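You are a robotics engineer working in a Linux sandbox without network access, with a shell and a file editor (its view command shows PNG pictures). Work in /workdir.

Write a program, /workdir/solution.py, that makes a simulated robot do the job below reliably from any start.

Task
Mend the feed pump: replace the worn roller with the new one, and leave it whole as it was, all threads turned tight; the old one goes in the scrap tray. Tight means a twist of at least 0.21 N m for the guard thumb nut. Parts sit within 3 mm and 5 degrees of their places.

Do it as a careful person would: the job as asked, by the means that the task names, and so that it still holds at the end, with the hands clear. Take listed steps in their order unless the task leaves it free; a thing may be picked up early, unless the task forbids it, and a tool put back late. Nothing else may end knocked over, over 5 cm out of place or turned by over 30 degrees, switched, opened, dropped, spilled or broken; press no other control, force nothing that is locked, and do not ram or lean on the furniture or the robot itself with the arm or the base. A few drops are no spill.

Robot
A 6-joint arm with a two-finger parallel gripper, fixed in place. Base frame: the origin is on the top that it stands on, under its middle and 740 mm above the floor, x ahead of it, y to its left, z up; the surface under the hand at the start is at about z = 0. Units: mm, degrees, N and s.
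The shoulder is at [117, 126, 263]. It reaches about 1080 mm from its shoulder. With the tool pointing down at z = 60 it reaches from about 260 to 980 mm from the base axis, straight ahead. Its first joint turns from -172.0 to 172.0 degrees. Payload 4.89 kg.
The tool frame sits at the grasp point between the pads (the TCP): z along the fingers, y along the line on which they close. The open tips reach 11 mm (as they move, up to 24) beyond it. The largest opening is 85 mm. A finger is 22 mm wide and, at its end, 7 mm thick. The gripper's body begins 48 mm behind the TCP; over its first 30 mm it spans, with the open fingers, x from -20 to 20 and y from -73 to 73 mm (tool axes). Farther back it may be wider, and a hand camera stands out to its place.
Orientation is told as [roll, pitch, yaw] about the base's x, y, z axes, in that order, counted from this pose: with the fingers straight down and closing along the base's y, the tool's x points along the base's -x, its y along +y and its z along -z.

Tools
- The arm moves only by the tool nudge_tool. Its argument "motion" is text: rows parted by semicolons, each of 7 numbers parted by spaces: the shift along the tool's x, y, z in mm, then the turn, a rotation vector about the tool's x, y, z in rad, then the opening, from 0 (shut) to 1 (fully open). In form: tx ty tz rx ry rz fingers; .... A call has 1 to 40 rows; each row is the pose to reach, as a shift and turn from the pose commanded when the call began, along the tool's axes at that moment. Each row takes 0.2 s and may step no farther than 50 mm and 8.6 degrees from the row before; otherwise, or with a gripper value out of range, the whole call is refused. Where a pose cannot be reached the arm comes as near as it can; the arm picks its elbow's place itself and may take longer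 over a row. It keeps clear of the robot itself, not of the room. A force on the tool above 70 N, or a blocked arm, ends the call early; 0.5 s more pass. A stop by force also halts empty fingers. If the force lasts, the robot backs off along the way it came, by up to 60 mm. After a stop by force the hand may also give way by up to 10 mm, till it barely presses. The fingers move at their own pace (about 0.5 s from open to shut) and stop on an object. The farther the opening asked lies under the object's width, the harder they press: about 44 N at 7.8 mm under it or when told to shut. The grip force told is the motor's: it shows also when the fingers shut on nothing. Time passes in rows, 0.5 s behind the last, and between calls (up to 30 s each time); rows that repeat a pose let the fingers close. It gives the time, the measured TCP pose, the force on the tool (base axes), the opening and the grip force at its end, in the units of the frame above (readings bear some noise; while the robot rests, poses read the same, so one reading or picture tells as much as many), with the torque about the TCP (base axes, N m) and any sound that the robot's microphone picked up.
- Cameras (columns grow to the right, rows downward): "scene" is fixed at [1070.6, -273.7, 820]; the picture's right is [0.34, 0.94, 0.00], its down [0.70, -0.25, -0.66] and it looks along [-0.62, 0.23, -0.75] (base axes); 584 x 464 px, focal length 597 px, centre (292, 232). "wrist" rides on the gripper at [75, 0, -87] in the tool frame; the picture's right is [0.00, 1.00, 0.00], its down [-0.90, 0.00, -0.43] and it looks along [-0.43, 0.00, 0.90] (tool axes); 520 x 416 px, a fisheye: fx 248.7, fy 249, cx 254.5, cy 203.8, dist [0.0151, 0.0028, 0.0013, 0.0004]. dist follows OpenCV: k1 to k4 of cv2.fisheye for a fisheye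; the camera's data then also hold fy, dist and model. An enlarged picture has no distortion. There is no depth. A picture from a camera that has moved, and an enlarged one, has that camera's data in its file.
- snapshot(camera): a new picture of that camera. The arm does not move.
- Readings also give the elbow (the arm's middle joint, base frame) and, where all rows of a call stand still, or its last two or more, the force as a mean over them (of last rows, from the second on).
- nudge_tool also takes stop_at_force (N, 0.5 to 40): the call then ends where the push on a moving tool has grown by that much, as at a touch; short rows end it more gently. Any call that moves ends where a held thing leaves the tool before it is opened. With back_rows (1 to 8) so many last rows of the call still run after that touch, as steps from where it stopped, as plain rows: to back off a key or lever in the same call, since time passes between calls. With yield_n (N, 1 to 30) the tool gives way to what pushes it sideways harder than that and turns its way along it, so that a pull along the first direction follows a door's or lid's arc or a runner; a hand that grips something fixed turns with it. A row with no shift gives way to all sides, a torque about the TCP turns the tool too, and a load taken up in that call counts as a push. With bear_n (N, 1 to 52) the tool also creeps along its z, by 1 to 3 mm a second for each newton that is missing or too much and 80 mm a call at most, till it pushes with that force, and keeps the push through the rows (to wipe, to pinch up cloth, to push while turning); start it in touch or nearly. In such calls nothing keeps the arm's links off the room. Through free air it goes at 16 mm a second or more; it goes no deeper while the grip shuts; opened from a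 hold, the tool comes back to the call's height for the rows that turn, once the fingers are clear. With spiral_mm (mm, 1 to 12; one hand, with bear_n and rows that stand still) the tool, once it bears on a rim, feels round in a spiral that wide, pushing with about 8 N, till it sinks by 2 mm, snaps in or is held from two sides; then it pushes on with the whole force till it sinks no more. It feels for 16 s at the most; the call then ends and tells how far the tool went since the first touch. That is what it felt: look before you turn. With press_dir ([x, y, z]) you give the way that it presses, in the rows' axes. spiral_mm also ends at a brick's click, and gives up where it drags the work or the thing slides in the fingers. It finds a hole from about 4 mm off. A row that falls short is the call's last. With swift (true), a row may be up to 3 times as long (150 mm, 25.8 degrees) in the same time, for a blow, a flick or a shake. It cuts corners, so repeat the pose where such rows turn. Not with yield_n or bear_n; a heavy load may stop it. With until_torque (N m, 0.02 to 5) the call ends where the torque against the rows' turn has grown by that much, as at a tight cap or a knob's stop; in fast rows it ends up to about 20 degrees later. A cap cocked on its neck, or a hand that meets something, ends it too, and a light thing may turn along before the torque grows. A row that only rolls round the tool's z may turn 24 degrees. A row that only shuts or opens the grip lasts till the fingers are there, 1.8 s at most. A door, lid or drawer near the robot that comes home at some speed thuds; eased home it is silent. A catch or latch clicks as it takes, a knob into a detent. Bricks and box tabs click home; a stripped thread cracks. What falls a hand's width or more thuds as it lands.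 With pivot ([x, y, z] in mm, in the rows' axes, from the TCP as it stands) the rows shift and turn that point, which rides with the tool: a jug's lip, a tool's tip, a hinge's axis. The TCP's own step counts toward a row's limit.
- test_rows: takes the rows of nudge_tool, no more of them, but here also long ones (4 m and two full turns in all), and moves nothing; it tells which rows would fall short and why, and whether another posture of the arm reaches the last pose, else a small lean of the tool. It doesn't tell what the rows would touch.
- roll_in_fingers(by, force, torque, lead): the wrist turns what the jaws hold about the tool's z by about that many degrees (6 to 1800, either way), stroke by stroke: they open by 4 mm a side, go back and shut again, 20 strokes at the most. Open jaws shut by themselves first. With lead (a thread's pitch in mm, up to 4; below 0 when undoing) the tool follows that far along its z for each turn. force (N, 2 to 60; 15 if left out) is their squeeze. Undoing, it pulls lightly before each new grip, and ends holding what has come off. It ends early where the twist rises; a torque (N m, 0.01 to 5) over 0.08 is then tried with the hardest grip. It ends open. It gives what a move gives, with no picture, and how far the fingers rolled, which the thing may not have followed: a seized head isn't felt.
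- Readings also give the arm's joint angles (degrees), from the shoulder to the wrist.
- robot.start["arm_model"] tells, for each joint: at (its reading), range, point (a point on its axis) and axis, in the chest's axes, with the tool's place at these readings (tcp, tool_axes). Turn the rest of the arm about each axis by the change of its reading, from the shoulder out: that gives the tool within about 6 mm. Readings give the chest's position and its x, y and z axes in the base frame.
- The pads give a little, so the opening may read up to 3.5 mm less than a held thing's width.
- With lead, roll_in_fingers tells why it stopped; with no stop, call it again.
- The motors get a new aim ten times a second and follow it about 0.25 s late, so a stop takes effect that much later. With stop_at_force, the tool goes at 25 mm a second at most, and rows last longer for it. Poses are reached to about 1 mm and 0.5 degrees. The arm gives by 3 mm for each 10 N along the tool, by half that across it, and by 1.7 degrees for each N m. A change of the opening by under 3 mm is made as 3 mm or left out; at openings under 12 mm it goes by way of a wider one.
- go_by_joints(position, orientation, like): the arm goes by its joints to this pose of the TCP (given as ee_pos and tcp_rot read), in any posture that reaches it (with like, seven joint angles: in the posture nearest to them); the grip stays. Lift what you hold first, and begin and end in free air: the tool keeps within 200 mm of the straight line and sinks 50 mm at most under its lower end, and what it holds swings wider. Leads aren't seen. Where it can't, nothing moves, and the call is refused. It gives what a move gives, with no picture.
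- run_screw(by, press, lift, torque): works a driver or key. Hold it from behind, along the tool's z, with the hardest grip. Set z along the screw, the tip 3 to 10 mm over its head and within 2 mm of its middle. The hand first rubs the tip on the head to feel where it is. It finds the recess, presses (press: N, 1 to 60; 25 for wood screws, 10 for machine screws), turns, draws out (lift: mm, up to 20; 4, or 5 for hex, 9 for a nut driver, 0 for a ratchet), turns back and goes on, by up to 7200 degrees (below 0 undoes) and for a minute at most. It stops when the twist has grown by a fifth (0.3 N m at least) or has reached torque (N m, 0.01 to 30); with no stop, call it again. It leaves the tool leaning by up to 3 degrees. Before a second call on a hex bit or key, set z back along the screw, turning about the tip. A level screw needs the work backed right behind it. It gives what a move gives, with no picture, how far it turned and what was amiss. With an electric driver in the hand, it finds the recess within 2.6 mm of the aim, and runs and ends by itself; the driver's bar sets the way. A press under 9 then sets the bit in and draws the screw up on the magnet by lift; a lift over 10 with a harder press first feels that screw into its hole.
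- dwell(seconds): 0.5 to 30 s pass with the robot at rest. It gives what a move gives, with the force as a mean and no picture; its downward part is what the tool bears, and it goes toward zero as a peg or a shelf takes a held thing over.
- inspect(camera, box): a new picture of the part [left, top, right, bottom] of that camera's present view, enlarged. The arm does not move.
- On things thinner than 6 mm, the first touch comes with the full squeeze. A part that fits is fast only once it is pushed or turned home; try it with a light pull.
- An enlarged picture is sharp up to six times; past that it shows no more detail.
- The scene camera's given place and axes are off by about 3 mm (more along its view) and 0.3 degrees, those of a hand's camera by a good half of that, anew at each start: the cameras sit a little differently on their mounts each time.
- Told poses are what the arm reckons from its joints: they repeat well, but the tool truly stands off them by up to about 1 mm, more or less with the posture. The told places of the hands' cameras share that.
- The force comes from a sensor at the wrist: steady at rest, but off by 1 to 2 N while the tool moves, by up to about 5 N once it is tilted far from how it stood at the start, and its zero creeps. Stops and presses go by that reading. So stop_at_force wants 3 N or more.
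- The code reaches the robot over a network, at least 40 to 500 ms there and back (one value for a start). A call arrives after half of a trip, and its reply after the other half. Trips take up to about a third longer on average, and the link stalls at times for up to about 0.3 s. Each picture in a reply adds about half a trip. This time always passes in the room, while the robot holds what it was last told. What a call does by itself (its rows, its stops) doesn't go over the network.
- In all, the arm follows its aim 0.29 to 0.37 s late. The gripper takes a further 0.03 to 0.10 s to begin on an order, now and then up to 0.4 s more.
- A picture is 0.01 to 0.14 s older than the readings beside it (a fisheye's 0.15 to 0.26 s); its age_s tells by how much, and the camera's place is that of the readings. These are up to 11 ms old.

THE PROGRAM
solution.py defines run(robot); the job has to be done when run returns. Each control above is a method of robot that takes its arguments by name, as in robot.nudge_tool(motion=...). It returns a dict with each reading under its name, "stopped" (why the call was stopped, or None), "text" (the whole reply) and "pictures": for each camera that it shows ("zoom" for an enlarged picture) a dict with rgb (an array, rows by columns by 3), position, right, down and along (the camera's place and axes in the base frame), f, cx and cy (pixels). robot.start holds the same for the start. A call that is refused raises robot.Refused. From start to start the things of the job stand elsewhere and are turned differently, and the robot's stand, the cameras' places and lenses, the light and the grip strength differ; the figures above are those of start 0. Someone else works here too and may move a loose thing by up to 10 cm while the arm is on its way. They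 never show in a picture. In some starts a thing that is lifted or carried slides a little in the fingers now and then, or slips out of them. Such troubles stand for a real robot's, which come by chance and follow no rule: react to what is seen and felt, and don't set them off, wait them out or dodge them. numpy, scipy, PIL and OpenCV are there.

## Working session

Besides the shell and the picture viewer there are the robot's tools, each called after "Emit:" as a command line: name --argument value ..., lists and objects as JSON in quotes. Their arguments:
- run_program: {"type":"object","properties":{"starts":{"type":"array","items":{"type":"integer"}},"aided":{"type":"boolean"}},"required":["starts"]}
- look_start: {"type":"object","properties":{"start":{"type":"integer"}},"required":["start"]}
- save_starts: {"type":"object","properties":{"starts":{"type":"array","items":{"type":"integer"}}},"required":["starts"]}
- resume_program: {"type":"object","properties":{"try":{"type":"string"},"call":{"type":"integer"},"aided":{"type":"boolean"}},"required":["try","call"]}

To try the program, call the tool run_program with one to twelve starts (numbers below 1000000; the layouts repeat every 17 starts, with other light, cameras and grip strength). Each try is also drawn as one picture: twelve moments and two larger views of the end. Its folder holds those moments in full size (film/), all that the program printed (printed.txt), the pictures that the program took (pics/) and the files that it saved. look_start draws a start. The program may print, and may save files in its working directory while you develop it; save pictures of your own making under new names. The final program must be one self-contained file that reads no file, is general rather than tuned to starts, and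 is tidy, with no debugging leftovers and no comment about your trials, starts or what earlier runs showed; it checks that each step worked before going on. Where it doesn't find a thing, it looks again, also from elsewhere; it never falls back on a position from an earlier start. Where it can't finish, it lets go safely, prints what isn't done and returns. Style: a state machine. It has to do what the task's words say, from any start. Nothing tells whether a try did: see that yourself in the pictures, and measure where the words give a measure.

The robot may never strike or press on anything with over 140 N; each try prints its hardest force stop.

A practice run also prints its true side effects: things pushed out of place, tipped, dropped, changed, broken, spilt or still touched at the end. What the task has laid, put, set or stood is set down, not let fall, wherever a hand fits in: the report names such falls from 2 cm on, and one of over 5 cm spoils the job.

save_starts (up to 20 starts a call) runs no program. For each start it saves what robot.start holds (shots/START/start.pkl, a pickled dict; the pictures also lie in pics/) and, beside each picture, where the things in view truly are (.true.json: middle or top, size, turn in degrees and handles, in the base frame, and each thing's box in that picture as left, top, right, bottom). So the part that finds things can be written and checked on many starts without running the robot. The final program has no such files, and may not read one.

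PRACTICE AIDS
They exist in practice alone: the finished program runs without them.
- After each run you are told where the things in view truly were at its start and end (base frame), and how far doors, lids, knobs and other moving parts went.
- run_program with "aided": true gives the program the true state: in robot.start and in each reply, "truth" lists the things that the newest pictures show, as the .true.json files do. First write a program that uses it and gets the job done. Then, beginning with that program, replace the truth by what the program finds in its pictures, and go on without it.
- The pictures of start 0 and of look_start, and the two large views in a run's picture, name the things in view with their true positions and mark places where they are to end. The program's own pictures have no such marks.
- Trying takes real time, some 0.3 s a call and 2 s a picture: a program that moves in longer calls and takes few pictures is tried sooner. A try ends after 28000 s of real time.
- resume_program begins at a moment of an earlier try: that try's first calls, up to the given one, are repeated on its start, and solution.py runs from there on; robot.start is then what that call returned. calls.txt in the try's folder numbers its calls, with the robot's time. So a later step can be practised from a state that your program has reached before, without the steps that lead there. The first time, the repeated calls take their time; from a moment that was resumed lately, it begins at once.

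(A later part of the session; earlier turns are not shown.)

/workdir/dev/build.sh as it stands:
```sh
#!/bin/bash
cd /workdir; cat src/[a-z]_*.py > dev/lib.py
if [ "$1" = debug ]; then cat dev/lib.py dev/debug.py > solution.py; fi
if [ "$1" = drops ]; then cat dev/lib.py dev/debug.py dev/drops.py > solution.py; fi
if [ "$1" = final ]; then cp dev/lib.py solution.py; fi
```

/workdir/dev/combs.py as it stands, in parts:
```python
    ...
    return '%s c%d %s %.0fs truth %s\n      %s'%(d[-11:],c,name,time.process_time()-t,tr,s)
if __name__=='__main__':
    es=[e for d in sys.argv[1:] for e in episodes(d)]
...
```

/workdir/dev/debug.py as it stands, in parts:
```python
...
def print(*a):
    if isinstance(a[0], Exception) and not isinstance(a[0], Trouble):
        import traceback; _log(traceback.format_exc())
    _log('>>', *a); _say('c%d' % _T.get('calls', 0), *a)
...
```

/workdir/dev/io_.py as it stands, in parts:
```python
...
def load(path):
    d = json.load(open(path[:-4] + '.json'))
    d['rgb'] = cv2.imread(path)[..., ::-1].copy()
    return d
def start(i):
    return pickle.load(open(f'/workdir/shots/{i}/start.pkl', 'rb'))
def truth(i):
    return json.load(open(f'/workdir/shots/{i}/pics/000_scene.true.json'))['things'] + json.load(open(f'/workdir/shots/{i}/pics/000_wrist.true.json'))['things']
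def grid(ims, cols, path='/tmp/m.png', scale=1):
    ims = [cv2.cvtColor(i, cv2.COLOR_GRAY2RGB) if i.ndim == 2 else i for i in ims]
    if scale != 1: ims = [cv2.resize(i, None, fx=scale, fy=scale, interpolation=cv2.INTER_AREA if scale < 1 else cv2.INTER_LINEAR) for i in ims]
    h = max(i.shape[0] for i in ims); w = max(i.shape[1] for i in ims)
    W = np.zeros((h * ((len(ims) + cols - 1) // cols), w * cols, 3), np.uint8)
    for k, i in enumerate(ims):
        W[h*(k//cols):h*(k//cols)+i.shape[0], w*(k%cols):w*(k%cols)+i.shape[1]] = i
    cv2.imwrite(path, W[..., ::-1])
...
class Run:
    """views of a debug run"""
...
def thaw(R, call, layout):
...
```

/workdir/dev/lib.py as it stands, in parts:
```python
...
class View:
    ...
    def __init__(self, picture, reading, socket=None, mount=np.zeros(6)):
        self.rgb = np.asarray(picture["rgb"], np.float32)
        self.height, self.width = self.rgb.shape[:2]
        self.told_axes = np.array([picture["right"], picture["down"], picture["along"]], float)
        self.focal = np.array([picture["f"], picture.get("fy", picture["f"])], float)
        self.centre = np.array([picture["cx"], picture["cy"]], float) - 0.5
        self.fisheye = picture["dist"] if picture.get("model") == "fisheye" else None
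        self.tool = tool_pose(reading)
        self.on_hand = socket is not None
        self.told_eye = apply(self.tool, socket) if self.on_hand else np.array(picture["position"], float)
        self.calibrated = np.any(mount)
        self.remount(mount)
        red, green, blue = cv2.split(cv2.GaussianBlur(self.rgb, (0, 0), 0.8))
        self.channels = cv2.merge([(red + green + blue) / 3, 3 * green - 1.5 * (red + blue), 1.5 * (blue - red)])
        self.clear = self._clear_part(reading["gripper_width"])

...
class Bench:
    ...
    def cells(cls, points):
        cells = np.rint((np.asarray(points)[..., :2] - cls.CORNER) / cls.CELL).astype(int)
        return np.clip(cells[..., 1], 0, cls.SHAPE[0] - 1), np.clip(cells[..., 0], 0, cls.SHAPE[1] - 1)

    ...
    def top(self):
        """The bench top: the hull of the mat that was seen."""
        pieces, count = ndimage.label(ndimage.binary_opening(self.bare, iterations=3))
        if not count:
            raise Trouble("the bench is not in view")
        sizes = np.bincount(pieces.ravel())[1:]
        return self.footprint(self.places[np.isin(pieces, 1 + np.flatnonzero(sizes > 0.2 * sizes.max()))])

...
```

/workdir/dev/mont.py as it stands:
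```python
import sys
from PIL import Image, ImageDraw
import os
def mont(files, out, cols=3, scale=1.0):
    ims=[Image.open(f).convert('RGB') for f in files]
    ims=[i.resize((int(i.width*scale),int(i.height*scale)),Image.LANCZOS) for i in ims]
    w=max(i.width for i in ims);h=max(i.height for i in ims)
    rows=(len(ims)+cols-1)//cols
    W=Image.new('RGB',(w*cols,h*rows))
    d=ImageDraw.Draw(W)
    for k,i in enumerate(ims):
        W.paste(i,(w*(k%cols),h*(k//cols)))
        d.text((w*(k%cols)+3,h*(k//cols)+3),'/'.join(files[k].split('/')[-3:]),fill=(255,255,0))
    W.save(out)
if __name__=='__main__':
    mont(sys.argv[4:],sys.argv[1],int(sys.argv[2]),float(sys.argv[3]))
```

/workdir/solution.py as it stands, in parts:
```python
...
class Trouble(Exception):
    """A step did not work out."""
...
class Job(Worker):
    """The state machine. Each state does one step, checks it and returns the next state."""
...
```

View /tmp/m.png

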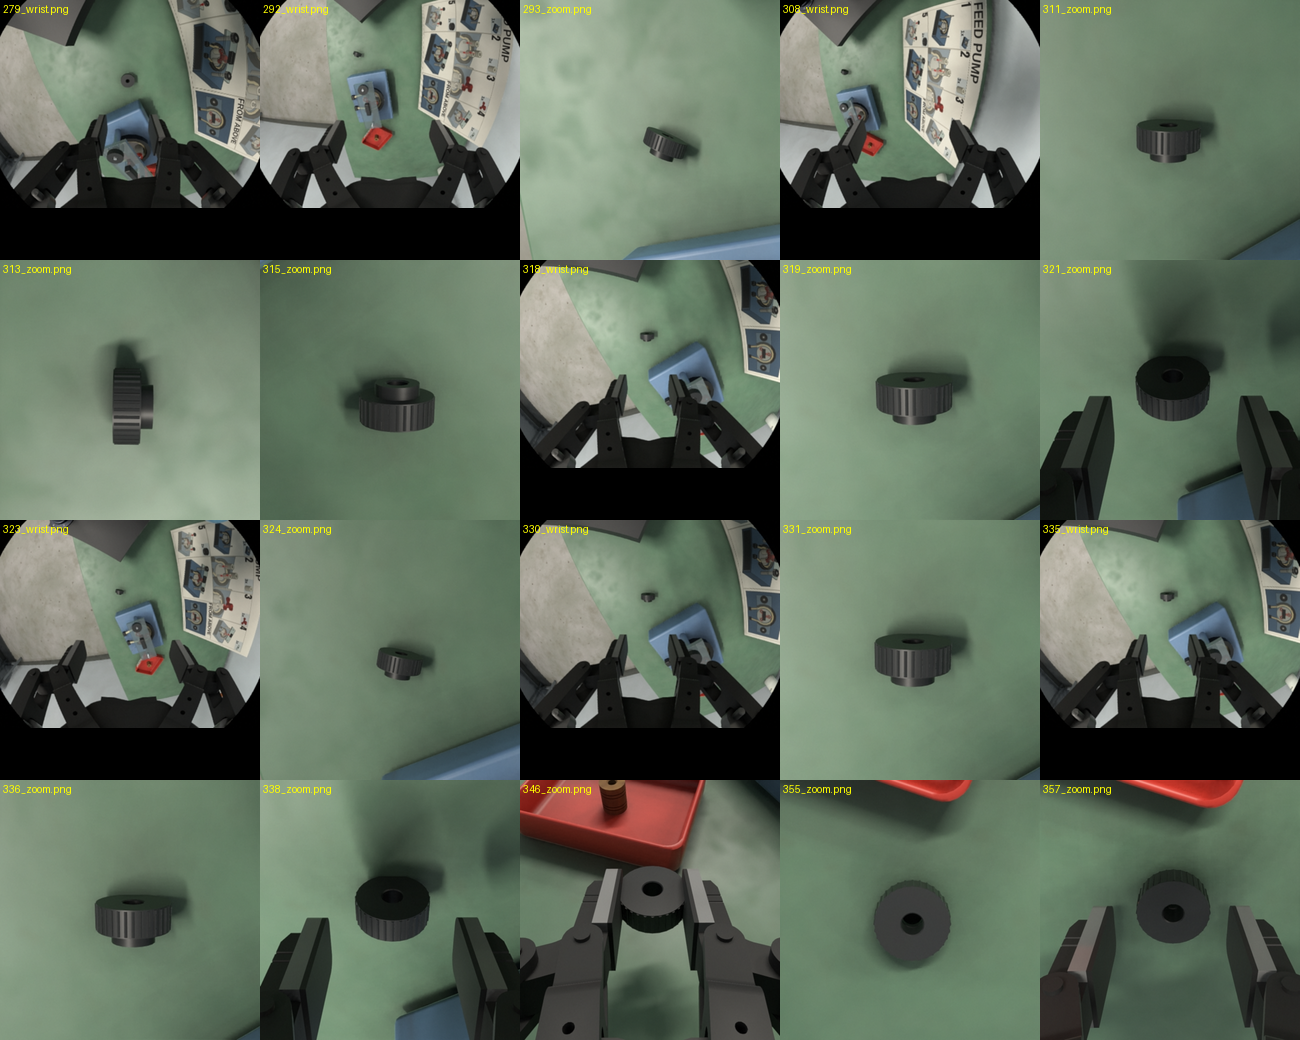

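```bash
cd /workdir && cat > dev/giveup.py <<'E'

# ======== give-up practice: parking is made to fail while the first nut is held
def _fail(self):
    raise Trouble("forced fault")
_fail.__name__ = 'park'
Job.park = _fail
E
cat keep/v018.py dev/giveup.py > solution.py; tail -8 solution.py
```

```text
def run(robot):
    Job(robot).run()

# ======== give-up practice: parking is made to fail while the first nut is held
def _fail(self):
    raise Trouble("forced fault")
_fail.__name__ = 'park'
Job.park = _fail
```

Emit:
run_program --starts '[40]' --aided true

```text
start 40: the program ran to its end; ended at 98 s after 40 calls; force stops 0; side effects: none; picture: runs/020_start40/film.png
truly, at the start (base frame, mm): feed pump drive middle [508.0, -342.0, 69.0], turned -31.0 degrees; roller middle [519.0, -324.0, 73.0], turned -31.0 degrees; roller middle [487.0, -342.0, 73.0], turned -31.0 degrees; roller middle [347.0, -367.0, 13.0], turned 90.0 degrees; rotor spider middle [511.0, -338.0, 97.0], turned -31.0 degrees; rotor guard middle [508.0, -342.0, 125.0], turned -31.0 degrees; guard thumb nut middle [452.0, -308.0, 128.0], turned -31.0 degrees; guard thumb nut middle [565.0, -377.0, 128.0], turned -31.0 degrees; worn roller middle [519.0, -361.0, 73.0], turned -31.0 degrees; scrap tray inside top [650.0, -536.0, 4.0], turned -75.0 degrees; feed pump leaflet middle [730.0, -177.0, 133.0], turned -60.0 degrees
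truly, at the end (base frame, mm): feed pump drive middle [508.0, -342.0, 69.0], turned -31.0 degrees; roller middle [519.0, -324.0, 73.0], turned -31.0 degrees; roller middle [487.0, -342.0, 73.0], turned -31.0 degrees; roller middle [347.0, -367.0, 13.0], turned 90.0 degrees; rotor spider middle [511.0, -338.0, 97.0], turned -31.0 degrees; rotor guard middle [508.0, -342.0, 125.0], turned -31.0 degrees; guard thumb nut middle [426.0, -439.0, 8.0], turned -8.0 degrees; guard thumb nut middle [565.0, -377.0, 128.0], turned -31.0 degrees; worn roller middle [518.0, -361.0, 73.0], turned -31.0 degrees; scrap tray inside top [650.0, -536.0, 4.0], turned -75.0 degrees; scrap tray middle [650.0, -536.0, 15.0], turned -75.0 degrees; feed pump leaflet middle [730.0, -177.0, 133.0], turned -60.0 degrees
forced fault
forced fault
forced fault
forced fault
forced fault
forced fault
forced fault
forced fault
forced fault
forced fault
forced fault
forced fault
forced fault
forced fault
NOT DONE: the thumb nut 1 is not taken off
NOT DONE: the thumb nut 2 is not taken off
NOT DONE: the guard is not taken off
NOT DONE: the spider is not taken off
NOT DONE: the worn roller is not taken off
NOT DONE: the new roller is not fitted
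NOT DONE: the spider is not fitted
NOT DONE: the guard is not fitted
NOT DONE: the thumb nut 1 is not fitted
NOT DONE: the thumb nut 2 is not fitted
```

```bash
cd /workdir && dev/build.sh final && cmp solution.py keep/v018.py && echo same
```

```text
same
```

Emit:
run_program --starts '[113,114,115,116,117,50021,333333,876543]'

```text
start 113: the program ran to its end; ended at 555 s after 269 calls; force stops 0; side effects: none; picture: runs/021_start113/film.png
truly, at the start (base frame, mm): feed pump drive middle [547.0, -63.0, 69.0], turned -50.0 degrees; roller middle [563.0, -50.0, 73.0], turned -50.0 degrees; roller middle [527.0, -56.0, 73.0], turned -50.0 degrees; roller middle [318.0, -130.0, 13.0], turned 69.0 degrees; rotor spider middle [551.0, -60.0, 97.0], turned -50.0 degrees; rotor guard middle [547.0, -63.0, 125.0], turned -50.0 degrees; guard thumb nut middle [505.0, -13.0, 128.0], turned -50.0 degrees; guard thumb nut middle [590.0, -114.0, 128.0], turned -50.0 degrees; worn roller middle [551.0, -84.0, 73.0], turned -50.0 degrees; scrap tray inside top [781.0, -23.0, 4.0], turned -27.0 degrees; feed pump leaflet middle [582.0, 255.0, 133.0], turned 15.0 degrees
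truly, at the end (base frame, mm): feed pump drive middle [547.0, -63.0, 69.0], turned -50.0 degrees; roller middle [563.0, -50.0, 73.0], turned -50.0 degrees; roller middle [527.0, -56.0, 73.0], turned -50.0 degrees; roller middle [551.0, -84.0, 73.0], turned 67.0 degrees; rotor spider middle [551.0, -60.0, 97.0], turned -50.0 degrees; rotor guard middle [547.0, -63.0, 124.0], turned -50.0 degrees; guard thumb nut middle [504.0, -13.0, 128.0], turned 31.0 degrees; guard thumb nut middle [589.0, -114.0, 128.0], turned -90.0 degrees; worn roller middle [781.0, -24.0, 17.0], turned -43.0 degrees; scrap tray inside top [781.0, -23.0, 4.0], turned -27.0 degrees; scrap tray middle [781.0, -23.0, 15.0], turned -27.0 degrees; feed pump leaflet middle [582.0, 255.0, 133.0], turned 15.0 degrees
the thumb nut 1 is tight: 0.55 N m
the thumb nut 2 is tight: 0.46 N m
The pump is mended.

start 114: the program ran to its end; ended at 544 s after 284 calls; force stops 0; side effects: none; picture: runs/021_start114/film.png
truly, at the start (base frame, mm): feed pump drive middle [605.0, -157.0, 69.0], turned -24.0 degrees; roller middle [613.0, -138.0, 73.0], turned -24.0 degrees; roller middle [584.0, -159.0, 73.0], turned -24.0 degrees; roller middle [455.0, -158.0, 13.0], turned 104.0 degrees; rotor spider middle [607.0, -152.0, 97.0], turned -24.0 degrees; rotor guard middle [605.0, -157.0, 125.0], turned -24.0 degrees; guard thumb nut middle [545.0, -129.0, 128.0], turned -24.0 degrees; guard thumb nut middle [665.0, -184.0, 128.0], turned -24.0 degrees; worn roller middle [617.0, -174.0, 73.0], turned -24.0 degrees; scrap tray inside top [858.0, -171.0, 4.0], turned -1.0 degrees; feed pump leaflet middle [586.0, 125.0, 133.0], turned 18.0 degrees
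truly, at the end (base frame, mm): feed pump drive middle [604.0, -157.0, 69.0], turned -24.0 degrees; roller middle [613.0, -138.0, 73.0], turned -24.0 degrees; roller middle [583.0, -159.0, 73.0], turned -24.0 degrees; roller middle [616.0, -174.0, 73.0], turned 64.0 degrees; rotor spider middle [606.0, -152.0, 97.0], turned -24.0 degrees; rotor guard middle [605.0, -157.0, 124.0], turned -25.0 degrees; guard thumb nut middle [544.0, -130.0, 128.0], turned 62.0 degrees; guard thumb nut middle [664.0, -184.0, 128.0], turned -123.0 degrees; worn roller middle [858.0, -171.0, 17.0], turned -17.0 degrees; scrap tray inside top [858.0, -171.0, 4.0], turned -1.0 degrees; scrap tray middle [858.0, -171.0, 15.0], turned -1.0 degrees; feed pump leaflet middle [586.0, 125.0, 133.0], turned 18.0 degrees
the thumb nut 1 is tight: 0.58 N m
the thumb nut 2 is tight: 0.48 N m
The pump is mended.

start 115: the program ran to its end; ended at 601 s after 310 calls; force stops 0; side effects: none; picture: runs/021_start115/film.png
truly, at the start (base frame, mm): feed pump drive middle [552.0, -83.0, 69.0], turned 11.0 degrees; roller middle [548.0, -63.0, 73.0], turned 11.0 degrees; roller middle [536.0, -97.0, 73.0], turned 11.0 degrees; roller middle [320.0, 70.0, 13.0], turned -166.0 degrees; rotor spider middle [551.0, -78.0, 97.0], turned 11.0 degrees; rotor guard middle [552.0, -83.0, 125.0], turned 11.0 degrees; guard thumb nut middle [487.0, -96.0, 128.0], turned 11.0 degrees; guard thumb nut middle [616.0, -71.0, 128.0], turned 11.0 degrees; worn roller middle [571.0, -90.0, 73.0], turned 11.0 degrees; scrap tray inside top [747.0, -180.0, 4.0], turned 3.0 degrees
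truly, at the end (base frame, mm): feed pump drive middle [551.0, -83.0, 69.0], turned 11.0 degrees; roller middle [547.0, -62.0, 73.0], turned 11.0 degrees; roller middle [535.0, -96.0, 73.0], turned 11.0 degrees; roller middle [571.0, -90.0, 73.0], turned -133.0 degrees; rotor spider middle [550.0, -77.0, 97.0], turned 11.0 degrees; rotor guard middle [552.0, -83.0, 124.0], turned 10.0 degrees; guard thumb nut middle [486.0, -95.0, 128.0], turned 169.0 degrees; guard thumb nut middle [616.0, -71.0, 128.0], turned -167.0 degrees; worn roller middle [746.0, -180.0, 17.0], turned 2.0 degrees; scrap tray inside top [747.0, -180.0, 4.0], turned 3.0 degrees; scrap tray middle [747.0, -180.0, 15.0], turned 3.0 degrees
the thumb nut 1 is tight: 0.42 N m
the thumb nut 2 is not where it was
the thumb nut 2 is tight: 0.43 N m
The pump is mended.

start 116: the program ran to its end; ended at 509 s after 266 calls; force stops 0; side effects: none; picture: runs/021_start116/film.png
truly, at the start (base frame, mm): feed pump drive middle [437.0, -54.0, 69.0], turned -6.0 degrees; roller middle [439.0, -33.0, 73.0], turned -6.0 degrees; roller middle [418.0, -62.0, 73.0], turned -6.0 degrees; roller middle [470.0, 68.0, 13.0], turned 108.0 degrees; rotor spider middle [438.0, -49.0, 97.0], turned -6.0 degrees; rotor guard middle [437.0, -54.0, 125.0], turned -6.0 degrees; guard thumb nut middle [371.0, -47.0, 128.0], turned -6.0 degrees; guard thumb nut middle [503.0, -60.0, 128.0], turned -6.0 degrees; worn roller middle [454.0, -66.0, 73.0], turned -6.0 degrees; scrap tray inside top [676.0, -106.0, 4.0], turned -37.0 degrees
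truly, at the end (base frame, mm): feed pump drive middle [437.0, -54.0, 69.0], turned -6.0 degrees; roller middle [439.0, -33.0, 73.0], turned -6.0 degrees; roller middle [418.0, -62.0, 73.0], turned -6.0 degrees; roller middle [454.0, -66.0, 73.0], turned -6.0 degrees; rotor spider middle [437.0, -48.0, 97.0], turned -6.0 degrees; rotor guard middle [438.0, -54.0, 124.0], turned -6.0 degrees; guard thumb nut middle [371.0, -47.0, 128.0], turned 90.0 degrees; guard thumb nut middle [502.0, -60.0, 128.0], turned -106.0 degrees; worn roller middle [676.0, -105.0, 17.0], turned 3.0 degrees; scrap tray inside top [676.0, -106.0, 4.0], turned -37.0 degrees; scrap tray middle [676.0, -106.0, 15.0], turned -37.0 degrees; feed pump leaflet middle [539.0, 251.0, 133.0], turned -5.0 degrees
the thumb nut 1 is tight: 0.45 N m
the thumb nut 2 is tight: 0.43 N m
The pump is mended.

start 117: the program ran to its end; ended at 500 s after 292 calls; force stops 0; side effects: pressed on wall south with the arm or base; picture: runs/021_start117/film.png
truly, at the start (base frame, mm): feed pump drive middle [544.0, -217.0, 69.0], turned -14.0 degrees; roller middle [549.0, -196.0, 73.0], turned -14.0 degrees; roller middle [524.0, -222.0, 73.0], turned -14.0 degrees; roller middle [336.0, -363.0, 13.0], turned -148.0 degrees; rotor spider middle [545.0, -212.0, 97.0], turned -14.0 degrees; rotor guard middle [544.0, -217.0, 125.0], turned -14.0 degrees; guard thumb nut middle [480.0, -200.0, 128.0], turned -14.0 degrees; guard thumb nut middle [608.0, -233.0, 128.0], turned -14.0 degrees; worn roller middle [559.0, -231.0, 73.0], turned -14.0 degrees; scrap tray inside top [792.0, -256.0, 4.0], turned 4.0 degrees; feed pump leaflet middle [570.0, 114.0, 133.0], turned -4.0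 degrees
truly, at the end (base frame, mm): feed pump drive middle [543.0, -216.0, 69.0], turned -14.0 degrees; roller middle [549.0, -196.0, 73.0], turned -14.0 degrees; roller middle [523.0, -222.0, 73.0], turned -14.0 degrees; roller middle [559.0, -231.0, 73.0], turned -114.0 degrees; rotor spider middle [545.0, -211.0, 97.0], turned -14.0 degrees; rotor guard middle [544.0, -217.0, 125.0], turned -14.0 degrees; guard thumb nut middle [480.0, -200.0, 128.0], turned 97.0 degrees; guard thumb nut middle [307.0, -211.0, 8.0], turned 63.0 degrees; worn roller middle [792.0, -256.0, 17.0], turned -12.0 degrees; scrap tray inside top [792.0, -256.0, 4.0], turned 4.0 degrees; feed pump leaflet middle [570.0, 114.0, 133.0], turned -4.0 degrees
e (stopped in row 15: the arm was blocked (upper arm on something outside); the commanded pose is now the measured one)
the thumb nut 2 is not where it was
the arm did not get there (stopped in row 18: the arm was blocked (upper arm on something outside); the commanded pose is now the measured one)
the thumb nut 2 is not where it was
the arm did not get there (stopped in row 11: the arm was blocked (upper arm on something outside); the commanded pose is now the measured one)
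the thumb nut 2 is not where it was
the arm did not get there (stopped in row 12: the arm was blocked (upper arm on something outside); the commanded pose is now the measured one)
the thumb nut 2 is not where it was
the arm did not get there (stopped in row 11: the arm was blocked (upper arm on something outside); the commanded pose is now the measured one)
the thumb nut 2 is not where it was
the arm did not get there (stopped in row 12: the arm was blocked (upper arm on something outside); the commanded pose is now the measured one)
the thumb nut 2 is not where it was
the arm did not get there (stopped in row 11: the arm was blocked (upper arm on something outside); the commanded pose is now the measured one)
the thumb nut 2 is not where it was
the arm did not get there (stopped in row 12: the arm was blocked (upper arm on something outside); the commanded pose is now the measured one)
the thumb nut 2 is not where it was
the arm did not get there (stopped in row 11: the arm was blocked (upper arm on something outside); the commanded pose is now the measured one)
the thumb nut 2 is not where it was
the arm did not get there (stopped in row 12: the arm was blocked (upper arm on something outside); the commanded pose is now the measured one)
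the thumb nut 2 is not where it was
the arm did not get there (stopped in row 11: the arm was blocked (upper arm on something outside); the commanded pose is now the measured one)
the thumb nut 2 is not where it was
the arm did not get there (stopped in row 12: the arm was blocked (upper arm on something outside); the commanded pose is now the measured one)
the thumb nut 2 is not where it was
the arm did not get there (stopped in row 11: the arm was blocked (upper arm on something outside); the commanded pose is now the measured one)
the thumb nut 2 is not where it was
the arm did not get there (stopped in row 12: the arm was blocked (upper arm on something outside); the commanded pose is now the measured one)
NOT DONE: the thumb nut 2 is not fitted

start 50021: the program ran to its end; ended at 1732 s after 875 calls; force stops 0; side effects: none; picture: runs/021_start50021/film.png
truly, at the start (base frame, mm): feed pump drive middle [588.0, -188.0, 69.0], turned 46.0 degrees; roller middle [573.0, -173.0, 73.0], turned 46.0 degrees; roller middle [583.0, -208.0, 73.0], turned 46.0 degrees; roller middle [314.0, -175.0, 13.0], turned 67.0 degrees; rotor spider middle [584.0, -184.0, 97.0], turned 46.0 degrees; rotor guard middle [588.0, -188.0, 125.0], turned 46.0 degrees; guard thumb nut middle [542.0, -235.0, 128.0], turned 46.0 degrees; guard thumb nut middle [634.0, -141.0, 128.0], turned 46.0 degrees; worn roller middle [608.0, -182.0, 73.0], turned 46.0 degrees; scrap tray inside top [847.0, -154.0, 4.0], turned 0.0 degrees
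truly, at the end (base frame, mm): feed pump drive middle [587.0, -188.0, 69.0], turned 46.0 degrees; roller middle [572.0, -173.0, 73.0], turned 46.0 degrees; roller middle [582.0, -208.0, 73.0], turned 46.0 degrees; roller middle [608.0, -182.0, 73.0], turned 83.0 degrees; rotor spider middle [583.0, -184.0, 97.0], turned 47.0 degrees; rotor guard middle [588.0, -188.0, 124.0], turned 46.0 degrees; guard thumb nut middle [541.0, -235.0, 128.0], turned 137.0 degrees; guard thumb nut middle [633.0, -140.0, 128.0], turned -34.0 degrees; worn roller middle [847.0, -155.0, 17.0], turned 51.0 degrees; scrap tray inside top [847.0, -154.0, 4.0], turned 0.0 degrees
the guard has left the fingers
the guard is not where it was
the thumb nut 1 is tight: 0.40 N m
the thumb nut 2 is tight: 0.40 N m
the worn roller is not where it was
NOT DONE: the worn roller is not taken off

start 333333: the program ran to its end; ended at 615 s after 278 calls; force stops 0; side effects: none; picture: runs/021_start333333/film.png
truly, at the start (base frame, mm): feed pump drive middle [437.0, -54.0, 69.0], turned -6.0 degrees; roller middle [439.0, -33.0, 73.0], turned -6.0 degrees; roller middle [418.0, -62.0, 73.0], turned -6.0 degrees; roller middle [470.0, 68.0, 13.0], turned 108.0 degrees; rotor spider middle [438.0, -49.0, 97.0], turned -6.0 degrees; rotor guard middle [437.0, -54.0, 125.0], turned -6.0 degrees; guard thumb nut middle [371.0, -47.0, 128.0], turned -6.0 degrees; guard thumb nut middle [503.0, -60.0, 128.0], turned -6.0 degrees; worn roller middle [454.0, -66.0, 73.0], turned -6.0 degrees; scrap tray inside top [676.0, -106.0, 4.0], turned -37.0 degrees; scrap tray middle [676.0, -106.0, 15.0], turned -37.0 degrees; feed pump leaflet middle [539.0, 251.0, 133.0],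 turned -5.0 degrees
truly, at the end (base frame, mm): feed pump drive middle [437.0, -54.0, 69.0], turned -6.0 degrees; roller middle [439.0, -33.0, 73.0], turned -6.0 degrees; roller middle [417.0, -62.0, 73.0], turned -6.0 degrees; roller middle [454.0, -66.0, 73.0], turned -3.0 degrees; rotor spider middle [437.0, -48.0, 97.0], turned -6.0 degrees; rotor guard middle [437.0, -54.0, 124.0], turned -6.0 degrees; guard thumb nut middle [371.0, -47.0, 128.0], turned -151.0 degrees; guard thumb nut middle [502.0, -60.0, 128.0], turned 100.0 degrees; worn roller middle [677.0, -107.0, 17.0], turned -1.0 degrees; scrap tray inside top [676.0, -106.0, 4.0], turned -37.0 degrees; scrap tray middle [676.0, -106.0, 15.0], turned -37.0 degrees; feed pump leaflet middle [539.0, 251.0, 133.0], turned -5.0 degrees
the thumb nut 1 is tight: 0.47 N m
the thumb nut 2 is tight: 0.47 N m
The pump is mended.

start 876543: the program ran to its end; ended at 504 s after 257 calls; force stops 0; side effects: none; picture: runs/021_start876543/film.png
truly, at the start (base frame, mm): feed pump drive middle [508.0, -342.0, 69.0], turned -31.0 degrees; roller middle [519.0, -324.0, 73.0], turned -31.0 degrees; roller middle [487.0, -342.0, 73.0], turned -31.0 degrees; roller middle [347.0, -367.0, 13.0], turned 90.0 degrees; rotor spider middle [511.0, -338.0, 97.0], turned -31.0 degrees; rotor guard middle [508.0, -342.0, 125.0], turned -31.0 degrees; guard thumb nut middle [452.0, -308.0, 128.0], turned -31.0 degrees; guard thumb nut middle [565.0, -377.0, 128.0], turned -31.0 degrees; worn roller middle [519.0, -361.0, 73.0], turned -31.0 degrees; scrap tray inside top [650.0, -536.0, 4.0], turned -75.0 degrees; feed pump leaflet middle [730.0, -177.0, 133.0], turned -60.0 degrees
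truly, at the end (base frame, mm): feed pump drive middle [508.0, -342.0, 69.0], turned -31.0 degrees; roller middle [519.0, -324.0, 73.0], turned -31.0 degrees; roller middle [487.0, -342.0, 73.0], turned -31.0 degrees; roller middle [518.0, -361.0, 73.0], turned 28.0 degrees; rotor spider middle [511.0, -338.0, 97.0], turned -31.0 degrees; rotor guard middle [508.0, -343.0, 124.0], turned -31.0 degrees; guard thumb nut middle [452.0, -308.0, 128.0], turned 72.0 degrees; guard thumb nut middle [565.0, -376.0, 128.0], turned 77.0 degrees; worn roller middle [649.0, -536.0, 17.0], turned -31.0 degrees; scrap tray inside top [650.0, -536.0, 4.0], turned -75.0 degrees; scrap tray middle [650.0, -536.0, 15.0], turned -75.0 degrees; feed pump leaflet middle [730.0, -177.0, 133.0], turned -60.0 degrees
the thumb nut 1 is tight: 0.45 N m
the thumb nut 2 is tight: 0.40 N m
The pump is mended.
```

```bash
cd /workdir; head -8 runs/021_start117/printed.txt | cut -c1-200; sed -n '228,292p' runs/021_start117/calls.txt | awk '{printf "%s:%s:%s ", $1,$2,substr($4,1,4)}'; echo; python3 - <<'E'
import json,glob
for f in sorted(glob.glob('runs/021_start117/pics/*.json'))[-24:]:
    j=json.load(open(f)); print(f.split('/')[-1][:-5],[round(v) for v in j['position']],[round(v,2) for v in j['along']], end=' | ')
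E
```

```text
the thumb nut 1 is tight: 0.48 N m
the thumb nut 2 is not where it was
the arm did not get there (stopped in row 15: the arm was blocked (upper arm on something outside); the commanded pose is now the measured one)
the thumb nut 2 is not where it was
the arm did not get there (stopped in row 18: the arm was blocked (upper arm on something outside); the commanded pose is now the measured one)
the thumb nut 2 is not where it was
the arm did not get there (stopped in row 11: the arm was blocked (upper arm on something outside); the commanded pose is now the measured one)
the thumb nut 2 is not where it was
228:412.7:nudg 229:412.7:snap 230:412.9:insp 231:418.3:nudg 232:418.5:test 233:421.3:nudg 234:421.3:snap 235:421.5:insp 236:425.1:nudg 237:425.4:test 238:427.9:nudg 239:428.0:snap 240:428.2:insp 241:432.0:nudg 242:432.2:test 243:434.6:nudg 244:434.7:snap 245:434.9:insp 246:438.7:nudg 247:438.9:test 248:441.4:nudg 249:441.5:snap 250:441.7:insp 251:445.5:nudg 252:445.7:test 253:448.1:nudg 254:448.1:snap 255:448.3:insp 256:452.0:nudg 257:452.1:test 258:454.7:nudg 259:454.8:snap 260:454.9:insp 261:458.8:nudg 262:459.0:test 263:461.4:nudg 264:461.4:snap 265:461.6:insp 266:465.2:nudg 267:465.4:test 268:468.0:nudg 269:468.1:snap 270:468.3:insp 271:472.1:nudg 272:472.5:test 273:474.9:nudg 274:474.9:snap 275:475.1:insp 276:478.7:nudg 277:478.9:test 278:481.5:nudg 279:481.6:snap 280:481.8:insp 281:485.6:nudg 282:485.8:test 283:488.1:nudg 284:488.2:snap 285:488.4:insp 286:492.1:nudg 287:492.6:test 288:495.2:nudg 289:495.2:snap 290:495.4:insp 291:498.5:nudg 292:499.6:nudg 
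272_wrist [381, -77, 278] [-0.08, -0.42, -0.9] | 273_zoom [381, -77, 278] [-0.08, -0.42, -0.9] | 277_wrist [401, -84, 278] [-0.19, -0.39, -0.9] | 278_zoom [401, -84, 278] [-0.19, -0.39, -0.9] | 282_wrist [382, -78, 278] [-0.08, -0.42, -0.9] | 283_zoom [382, -78, 278] [-0.08, -0.42, -0.9] | 288_wrist [400, -84, 278] [-0.19, -0.39, -0.9] | 289_zoom [400, -84, 278] [-0.19, -0.39, -0.9] | 293_wrist [381, -78, 278] [-0.08, -0.42, -0.9] | 294_zoom [381, -78, 278] [-0.08, -0.42, -0.9] | 298_wrist [400, -84, 278] [-0.19, -0.39, -0.9] | 299_zoom [400, -84, 278] [-0.19, -0.39, -0.9] | 303_wrist [382, -78, 278] [-0.08, -0.42, -0.9] | 304_zoom [382, -78, 278] [-0.08, -0.42, -0.9] | 309_wrist [401, -84, 278] [-0.19, -0.38, -0.9] | 310_zoom [401, -84, 278] [-0.19, -0.38, -0.9] | 314_wrist [382, -77, 278] [-0.08, -0.42, -0.9] | 315_zoom [382, -77, 278] [-0.08, -0.42, -0.9] | 319_wrist [400, -84, 278] [-0.19, -0.39, -0.9] | 320_zoom [400, -84, 278] [-0.19, -0.39, -0.9] | 324_wrist [382, -77, 278] [-0.08, -0.42, -0.9] | 325_zoom [382, -77, 278] [-0.08, -0.42, -0.9] | 330_wrist [334, -219, 279] [0.19, 0.38, -0.9] | 331_zoom [334, -219, 279] [0.19, 0.38, -0.9] | 
```

View /workdir/runs/021_start117/film.png

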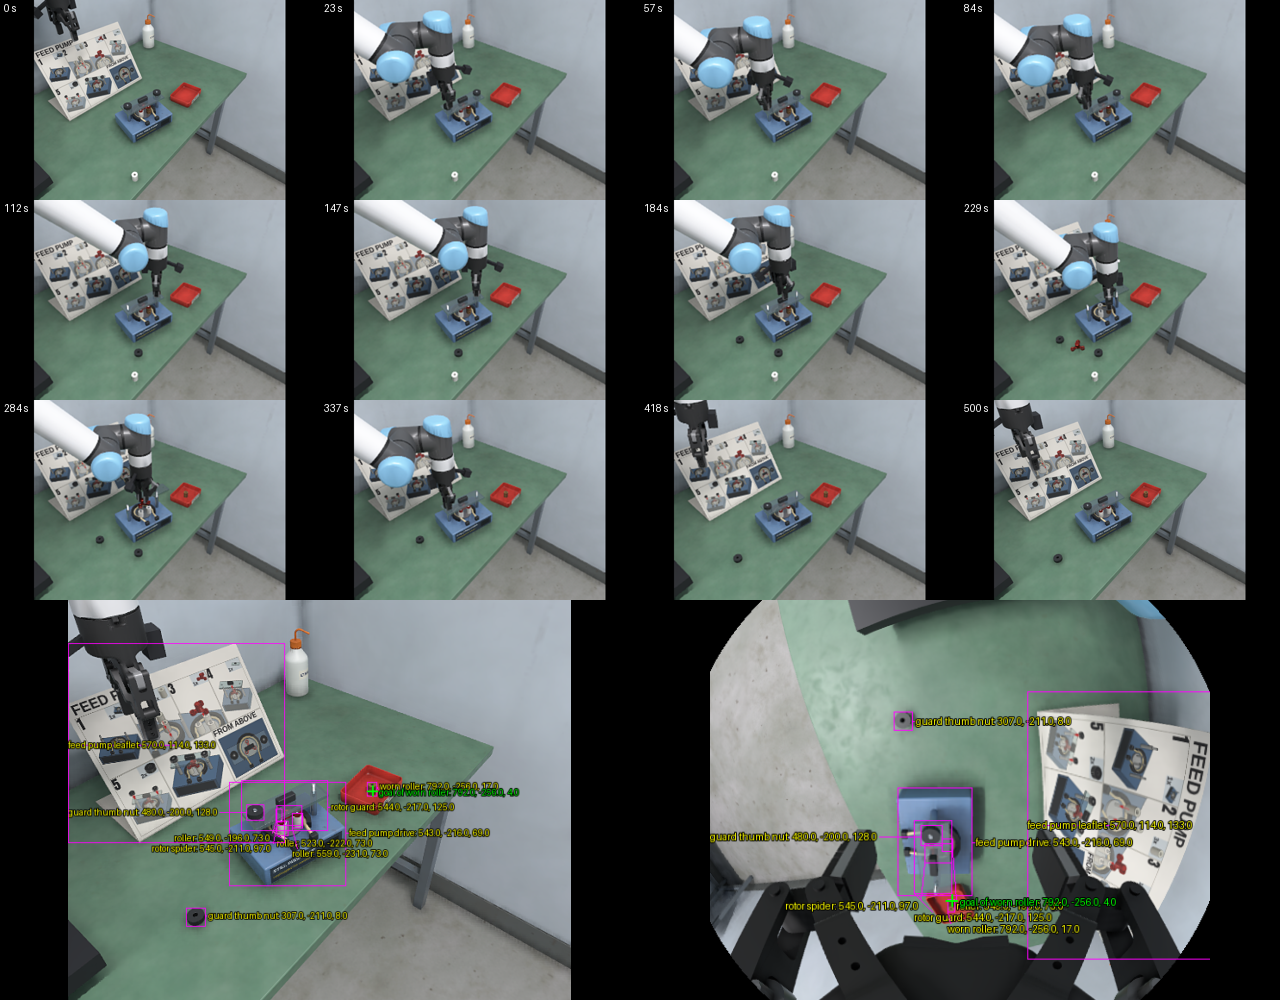

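```bash
cd /workdir/dev && python3 - <<'E'
import sys; sys.path.insert(0,'.')
from io_ import *
np.set_printoptions(suppress=True, precision=2, linewidth=200)
s=start(15); m=s['arm_model']
for k,v in m.items(): print(k, np.array(v))
print({k:s[k] for k in s if k not in('pictures','arm_model','text')})
for i in range(17):
    s=start(i); m=s['arm_model']
    lf=[t for t in truth(i) if 'leaflet' in t['name']]
    print(i, 'foot',np.add(s['chest position'], m['point'][0]), 'ee',s['ee_pos'],'j',s['joint angles'][:4],'elbow',s['elbow'], lf and (lf[0].get('centre'),lf[0].get('yaw')))
E
```

```text
at [-21.06   6.24   0.    96.45 102.68  89.98 -21.06]
range [[-170.  170.]
 [ -95.  112.]
 [   0.    0.]
 [   2.  164.]
 [ -66.  273.]
 [-170.  170.]
 [-175.  175.]]
point [[  60.     0.     0. ]
 [ 109.6  128.8    0. ]
 [ 109.6  128.8    0. ]
 [ 105.6  -10.1  422.5]
 [ 462.5 -147.5  336.4]
 [ 508.2  -29.   336.4]
 [ 601.5  -64.9  236.3]]
axis [[ 0.    0.    1.  ]
 [ 0.36  0.93  0.  ]
 [ 0.    0.    0.  ]
 [ 0.36  0.93  0.  ]
 [-0.36 -0.93  0.  ]
 [-0.93  0.36  0.  ]
 [-0.    0.   -1.  ]]
slides [False False False False False False False]
tcp [601.4 -64.9  94.3]
tool_axes [[-1.  0.  0.]
 [ 0.  1.  0.]
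 [-0.  0. -1.]]
{'stopped': None, 'clock': 0.0, 'ee_pos': [601.4, -65.0, 357.2], 'tcp_rot': [0.0, 0.0, 0.0], 'contact_force': [-0.1, 0.1, -0.2], 'ft_torque': [-0.01, 0.0, 0.01], 'gripper_width': 85.1, 'grip_force': 0.0, 'joint angles': [-21.1, 6.2, 0.0, 96.5, 102.7, 90.0, -21.1], 'elbow': [106.0, -10.1, 686.0], 'chest position': [0.1, 0.0, 262.9], 'chest axes': [[1.0, 0.0, 0.0], [0.0, 1.0, 0.0], [0.0, 0.0, 1.0]]}
0 foot [ 60.    0.2 262.9] ee [480.1, -42.2, 368.9] j [-24.3, -11.7, 0.0, 111.8] elbow [-16.0, 42.0, 679.0] ([558.0, 235.0, 133.0], 13.0)
1 foot [ 59.9  -0.1 263.2] ee [321.3, -531.8, 354.8] j [-77.0, 12.7, 0.0, 89.2] elbow [87.9, -89.1, 678.1] []
2 foot [ 60.1   0.  262.9] ee [585.8, -17.6, 373.0] j [-16.7, 3.1, 0.0, 97.5] elbow [83.9, 0.1, 686.9] ([512.0, 127.0, 133.0], 4.0)
3 foot [ 60.1   0.  263. ] ee [261.8, -373.3, 348.0] j [-80.0, -10.7, 0.0, 114.0] elbow [53.0, 79.2, 680.9] []
4 foot [ 59.9   0.  263.1] ee [474.6, -340.0, 405.3] j [-53.8, 4.0, 0.0, 91.8] elbow [83.2, -19.8, 687.0] []
5 foot [ 60.   -0.1 263.1] ee [599.0, -220.0, 358.4] j [-35.5, 11.2, 0.0, 90.6] elbow [130.9, -41.9, 679.9] []
6 foot [ 60.    0.2 262.9] ee [518.4, -364.8, 384.9] j [-51.8, 11.1, 0.0, 86.7] elbow [116.1, -60.1, 680.1] ([730.0, -177.0, 133.0], -60.0)
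7 foot [ 60.    0.1 262.9] ee [355.5, 155.6, 411.9] j [4.1, -26.0, 0.0, 114.7] elbow [-126.1, -6.0, 645.3] ([594.0, 106.0, 133.0], -10.0)
8 foot [ 59.9   0.  263. ] ee [408.1, -356.0, 421.9] j [-61.2, -1.6, 0.0, 95.1] elbow [60.1, 14.1, 688.0] []
9 foot [ 59.9   0.1 263.1] ee [612.2, 235.4, 353.6] j [10.2, 13.8, 0.0, 88.0] elbow [158.9, 25.0, 675.9] ([465.0, 113.0, 133.0], 17.0)
10 foot [ 60.   -0.1 263. ] ee [172.0, -403.8, 361.7] j [-93.1, -11.9, 0.0, 112.9] elbow [72.0, 87.1, 679.0] []
11 foot [ 60.    0.1 263. ] ee [478.5, -115.0, 403.7] j [-33.4, -10.5, 0.0, 105.6] elbow [-1.0, 49.2, 680.8] []
12 foot [ 60.1  -0.2 263.2] ee [544.8, -194.0, 365.9] j [-36.7, 2.7, 0.0, 99.0] elbow [80.0, -7.1, 688.1] ([586.0, 125.0, 133.0], 18.0)
13 foot [ 59.9   0.1 263. ] ee [498.1, -398.7, 327.4] j [-55.3, 13.5, 0.0, 92.3] elbow [122.0, -78.1, 675.9] []
14 foot [ 59.9   0.  263. ] ee [458.7, -6.9, 327.5] j [-20.6, -13.9, 0.0, 119.6] elbow [-33.0, 42.0, 676.0] ([539.0, 251.0, 133.0], -5.0)
15 foot [ 60.1   0.  262.9] ee [601.4, -65.0, 357.2] j [-21.1, 6.2, 0.0, 96.5] elbow [106.0, -10.1, 686.0] ([570.0, 114.0, 133.0], -4.0)
16 foot [ 60.    0.1 263. ] ee [617.7, -33.8, 418.2] j [-17.4, 7.0, 0.0, 86.6] elbow [111.0, -9.0, 685.0] ([601.0, 258.0, 133.0], 11.0)
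```

```bash
cd /workdir && ls runs | grep -v "^00" | tr '\n' ' '; python3 dev/mont.py /tmp/m.png 3 0.75 shots/15/pics/000_scene.png shots/15/pics/000_wrist.png runs/021_start117/pics/330_wrist.png shots/0/pics/000_scene.png shots/9/pics/000_scene.png shots/10/pics/000_scene.png
```

```text
010_start0 011_start0 012_start0 012_start1 012_start3 012_start5 013_start0 013_start1 013_start3 013_start5 014_start10 014_start11 014_start2 014_start4 014_start6 014_start7 014_start8 014_start9 015_start20 015_start26 015_start27 015_start29 015_start30 015_start31 015_start32 015_start33 016_start34 016_start35 016_start36 016_start37 017_start34 017_start37 017_start38 017_start39 018_start101 018_start102 018_start103 018_start104 019_start105 019_start106 019_start107 019_start108 019_start109 019_start110 019_start111 019_start112 020_start40 021_start113 021_start114 021_start115 021_start116 021_start117 021_start333333 021_start50021 021_start876543 
```

View /tmp/m.png

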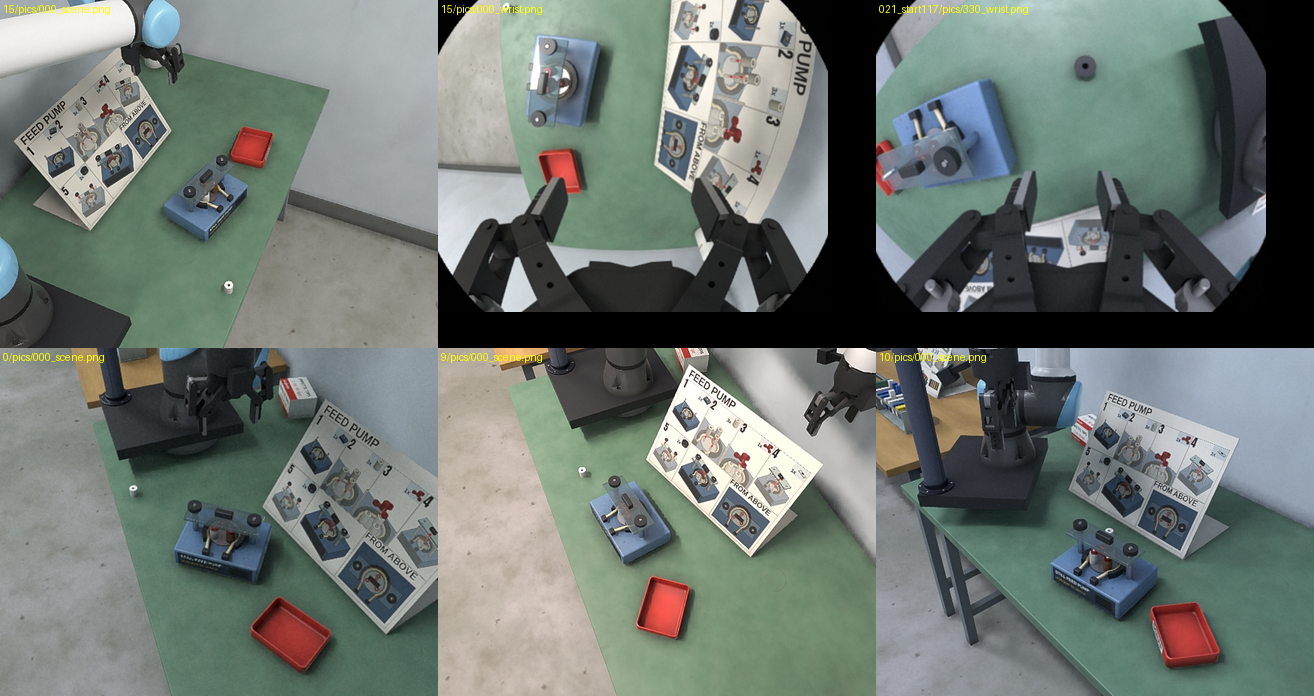

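```bash
cd /workdir/dev && cat > walls.py <<'E'
import sys,re; sys.path.insert(0,'/workdir/dev')
from io_ import *
RUNS={0:'016_start34',1:'016_start35',2:'014_start2',3:'015_start20',4:'014_start4',5:'017_start39',6:'014_start6',7:'014_start7',8:'014_start8',9:'015_start26',10:'015_start27',11:'014_start11',12:'015_start29',13:'015_start30',14:'015_start31',15:'015_start32',16:'015_start33'}
def job_of(lay):
    R=Run('/workdir/runs/'+RUNS[lay]); c=[c for c,(n,z) in sorted(R.dbg['saves'].items()) if n=='calibrate'][0]
    return R,thaw(R,c,lay)
if __name__=='__main__':
    ims=[]
    for lay in RUNS:
        R,job=job_of(lay); b=job.bench
        im=np.zeros(b.SHAPE+(3,),np.uint8); top=b.top()
        im[b.taken]=(90,90,90); im[top]=(0,60,120); im[b.bare]=(0,160,0)
        r,c=b.cells(job.arm.foot); cv2.circle(im,(int(c),int(r)),70,(255,255,0),1); cv2.circle(im,(int(c),int(r)),3,(255,0,0),-1)
        im=np.ascontiguousarray(im[::-1][130:660]); cv2.putText(im,str(lay),(5,30),0,1,(255,255,255),2); ims.append(im)
    grid(ims,6,scale=0.55)
E
python3 walls.py
```

```text
(no output)
```

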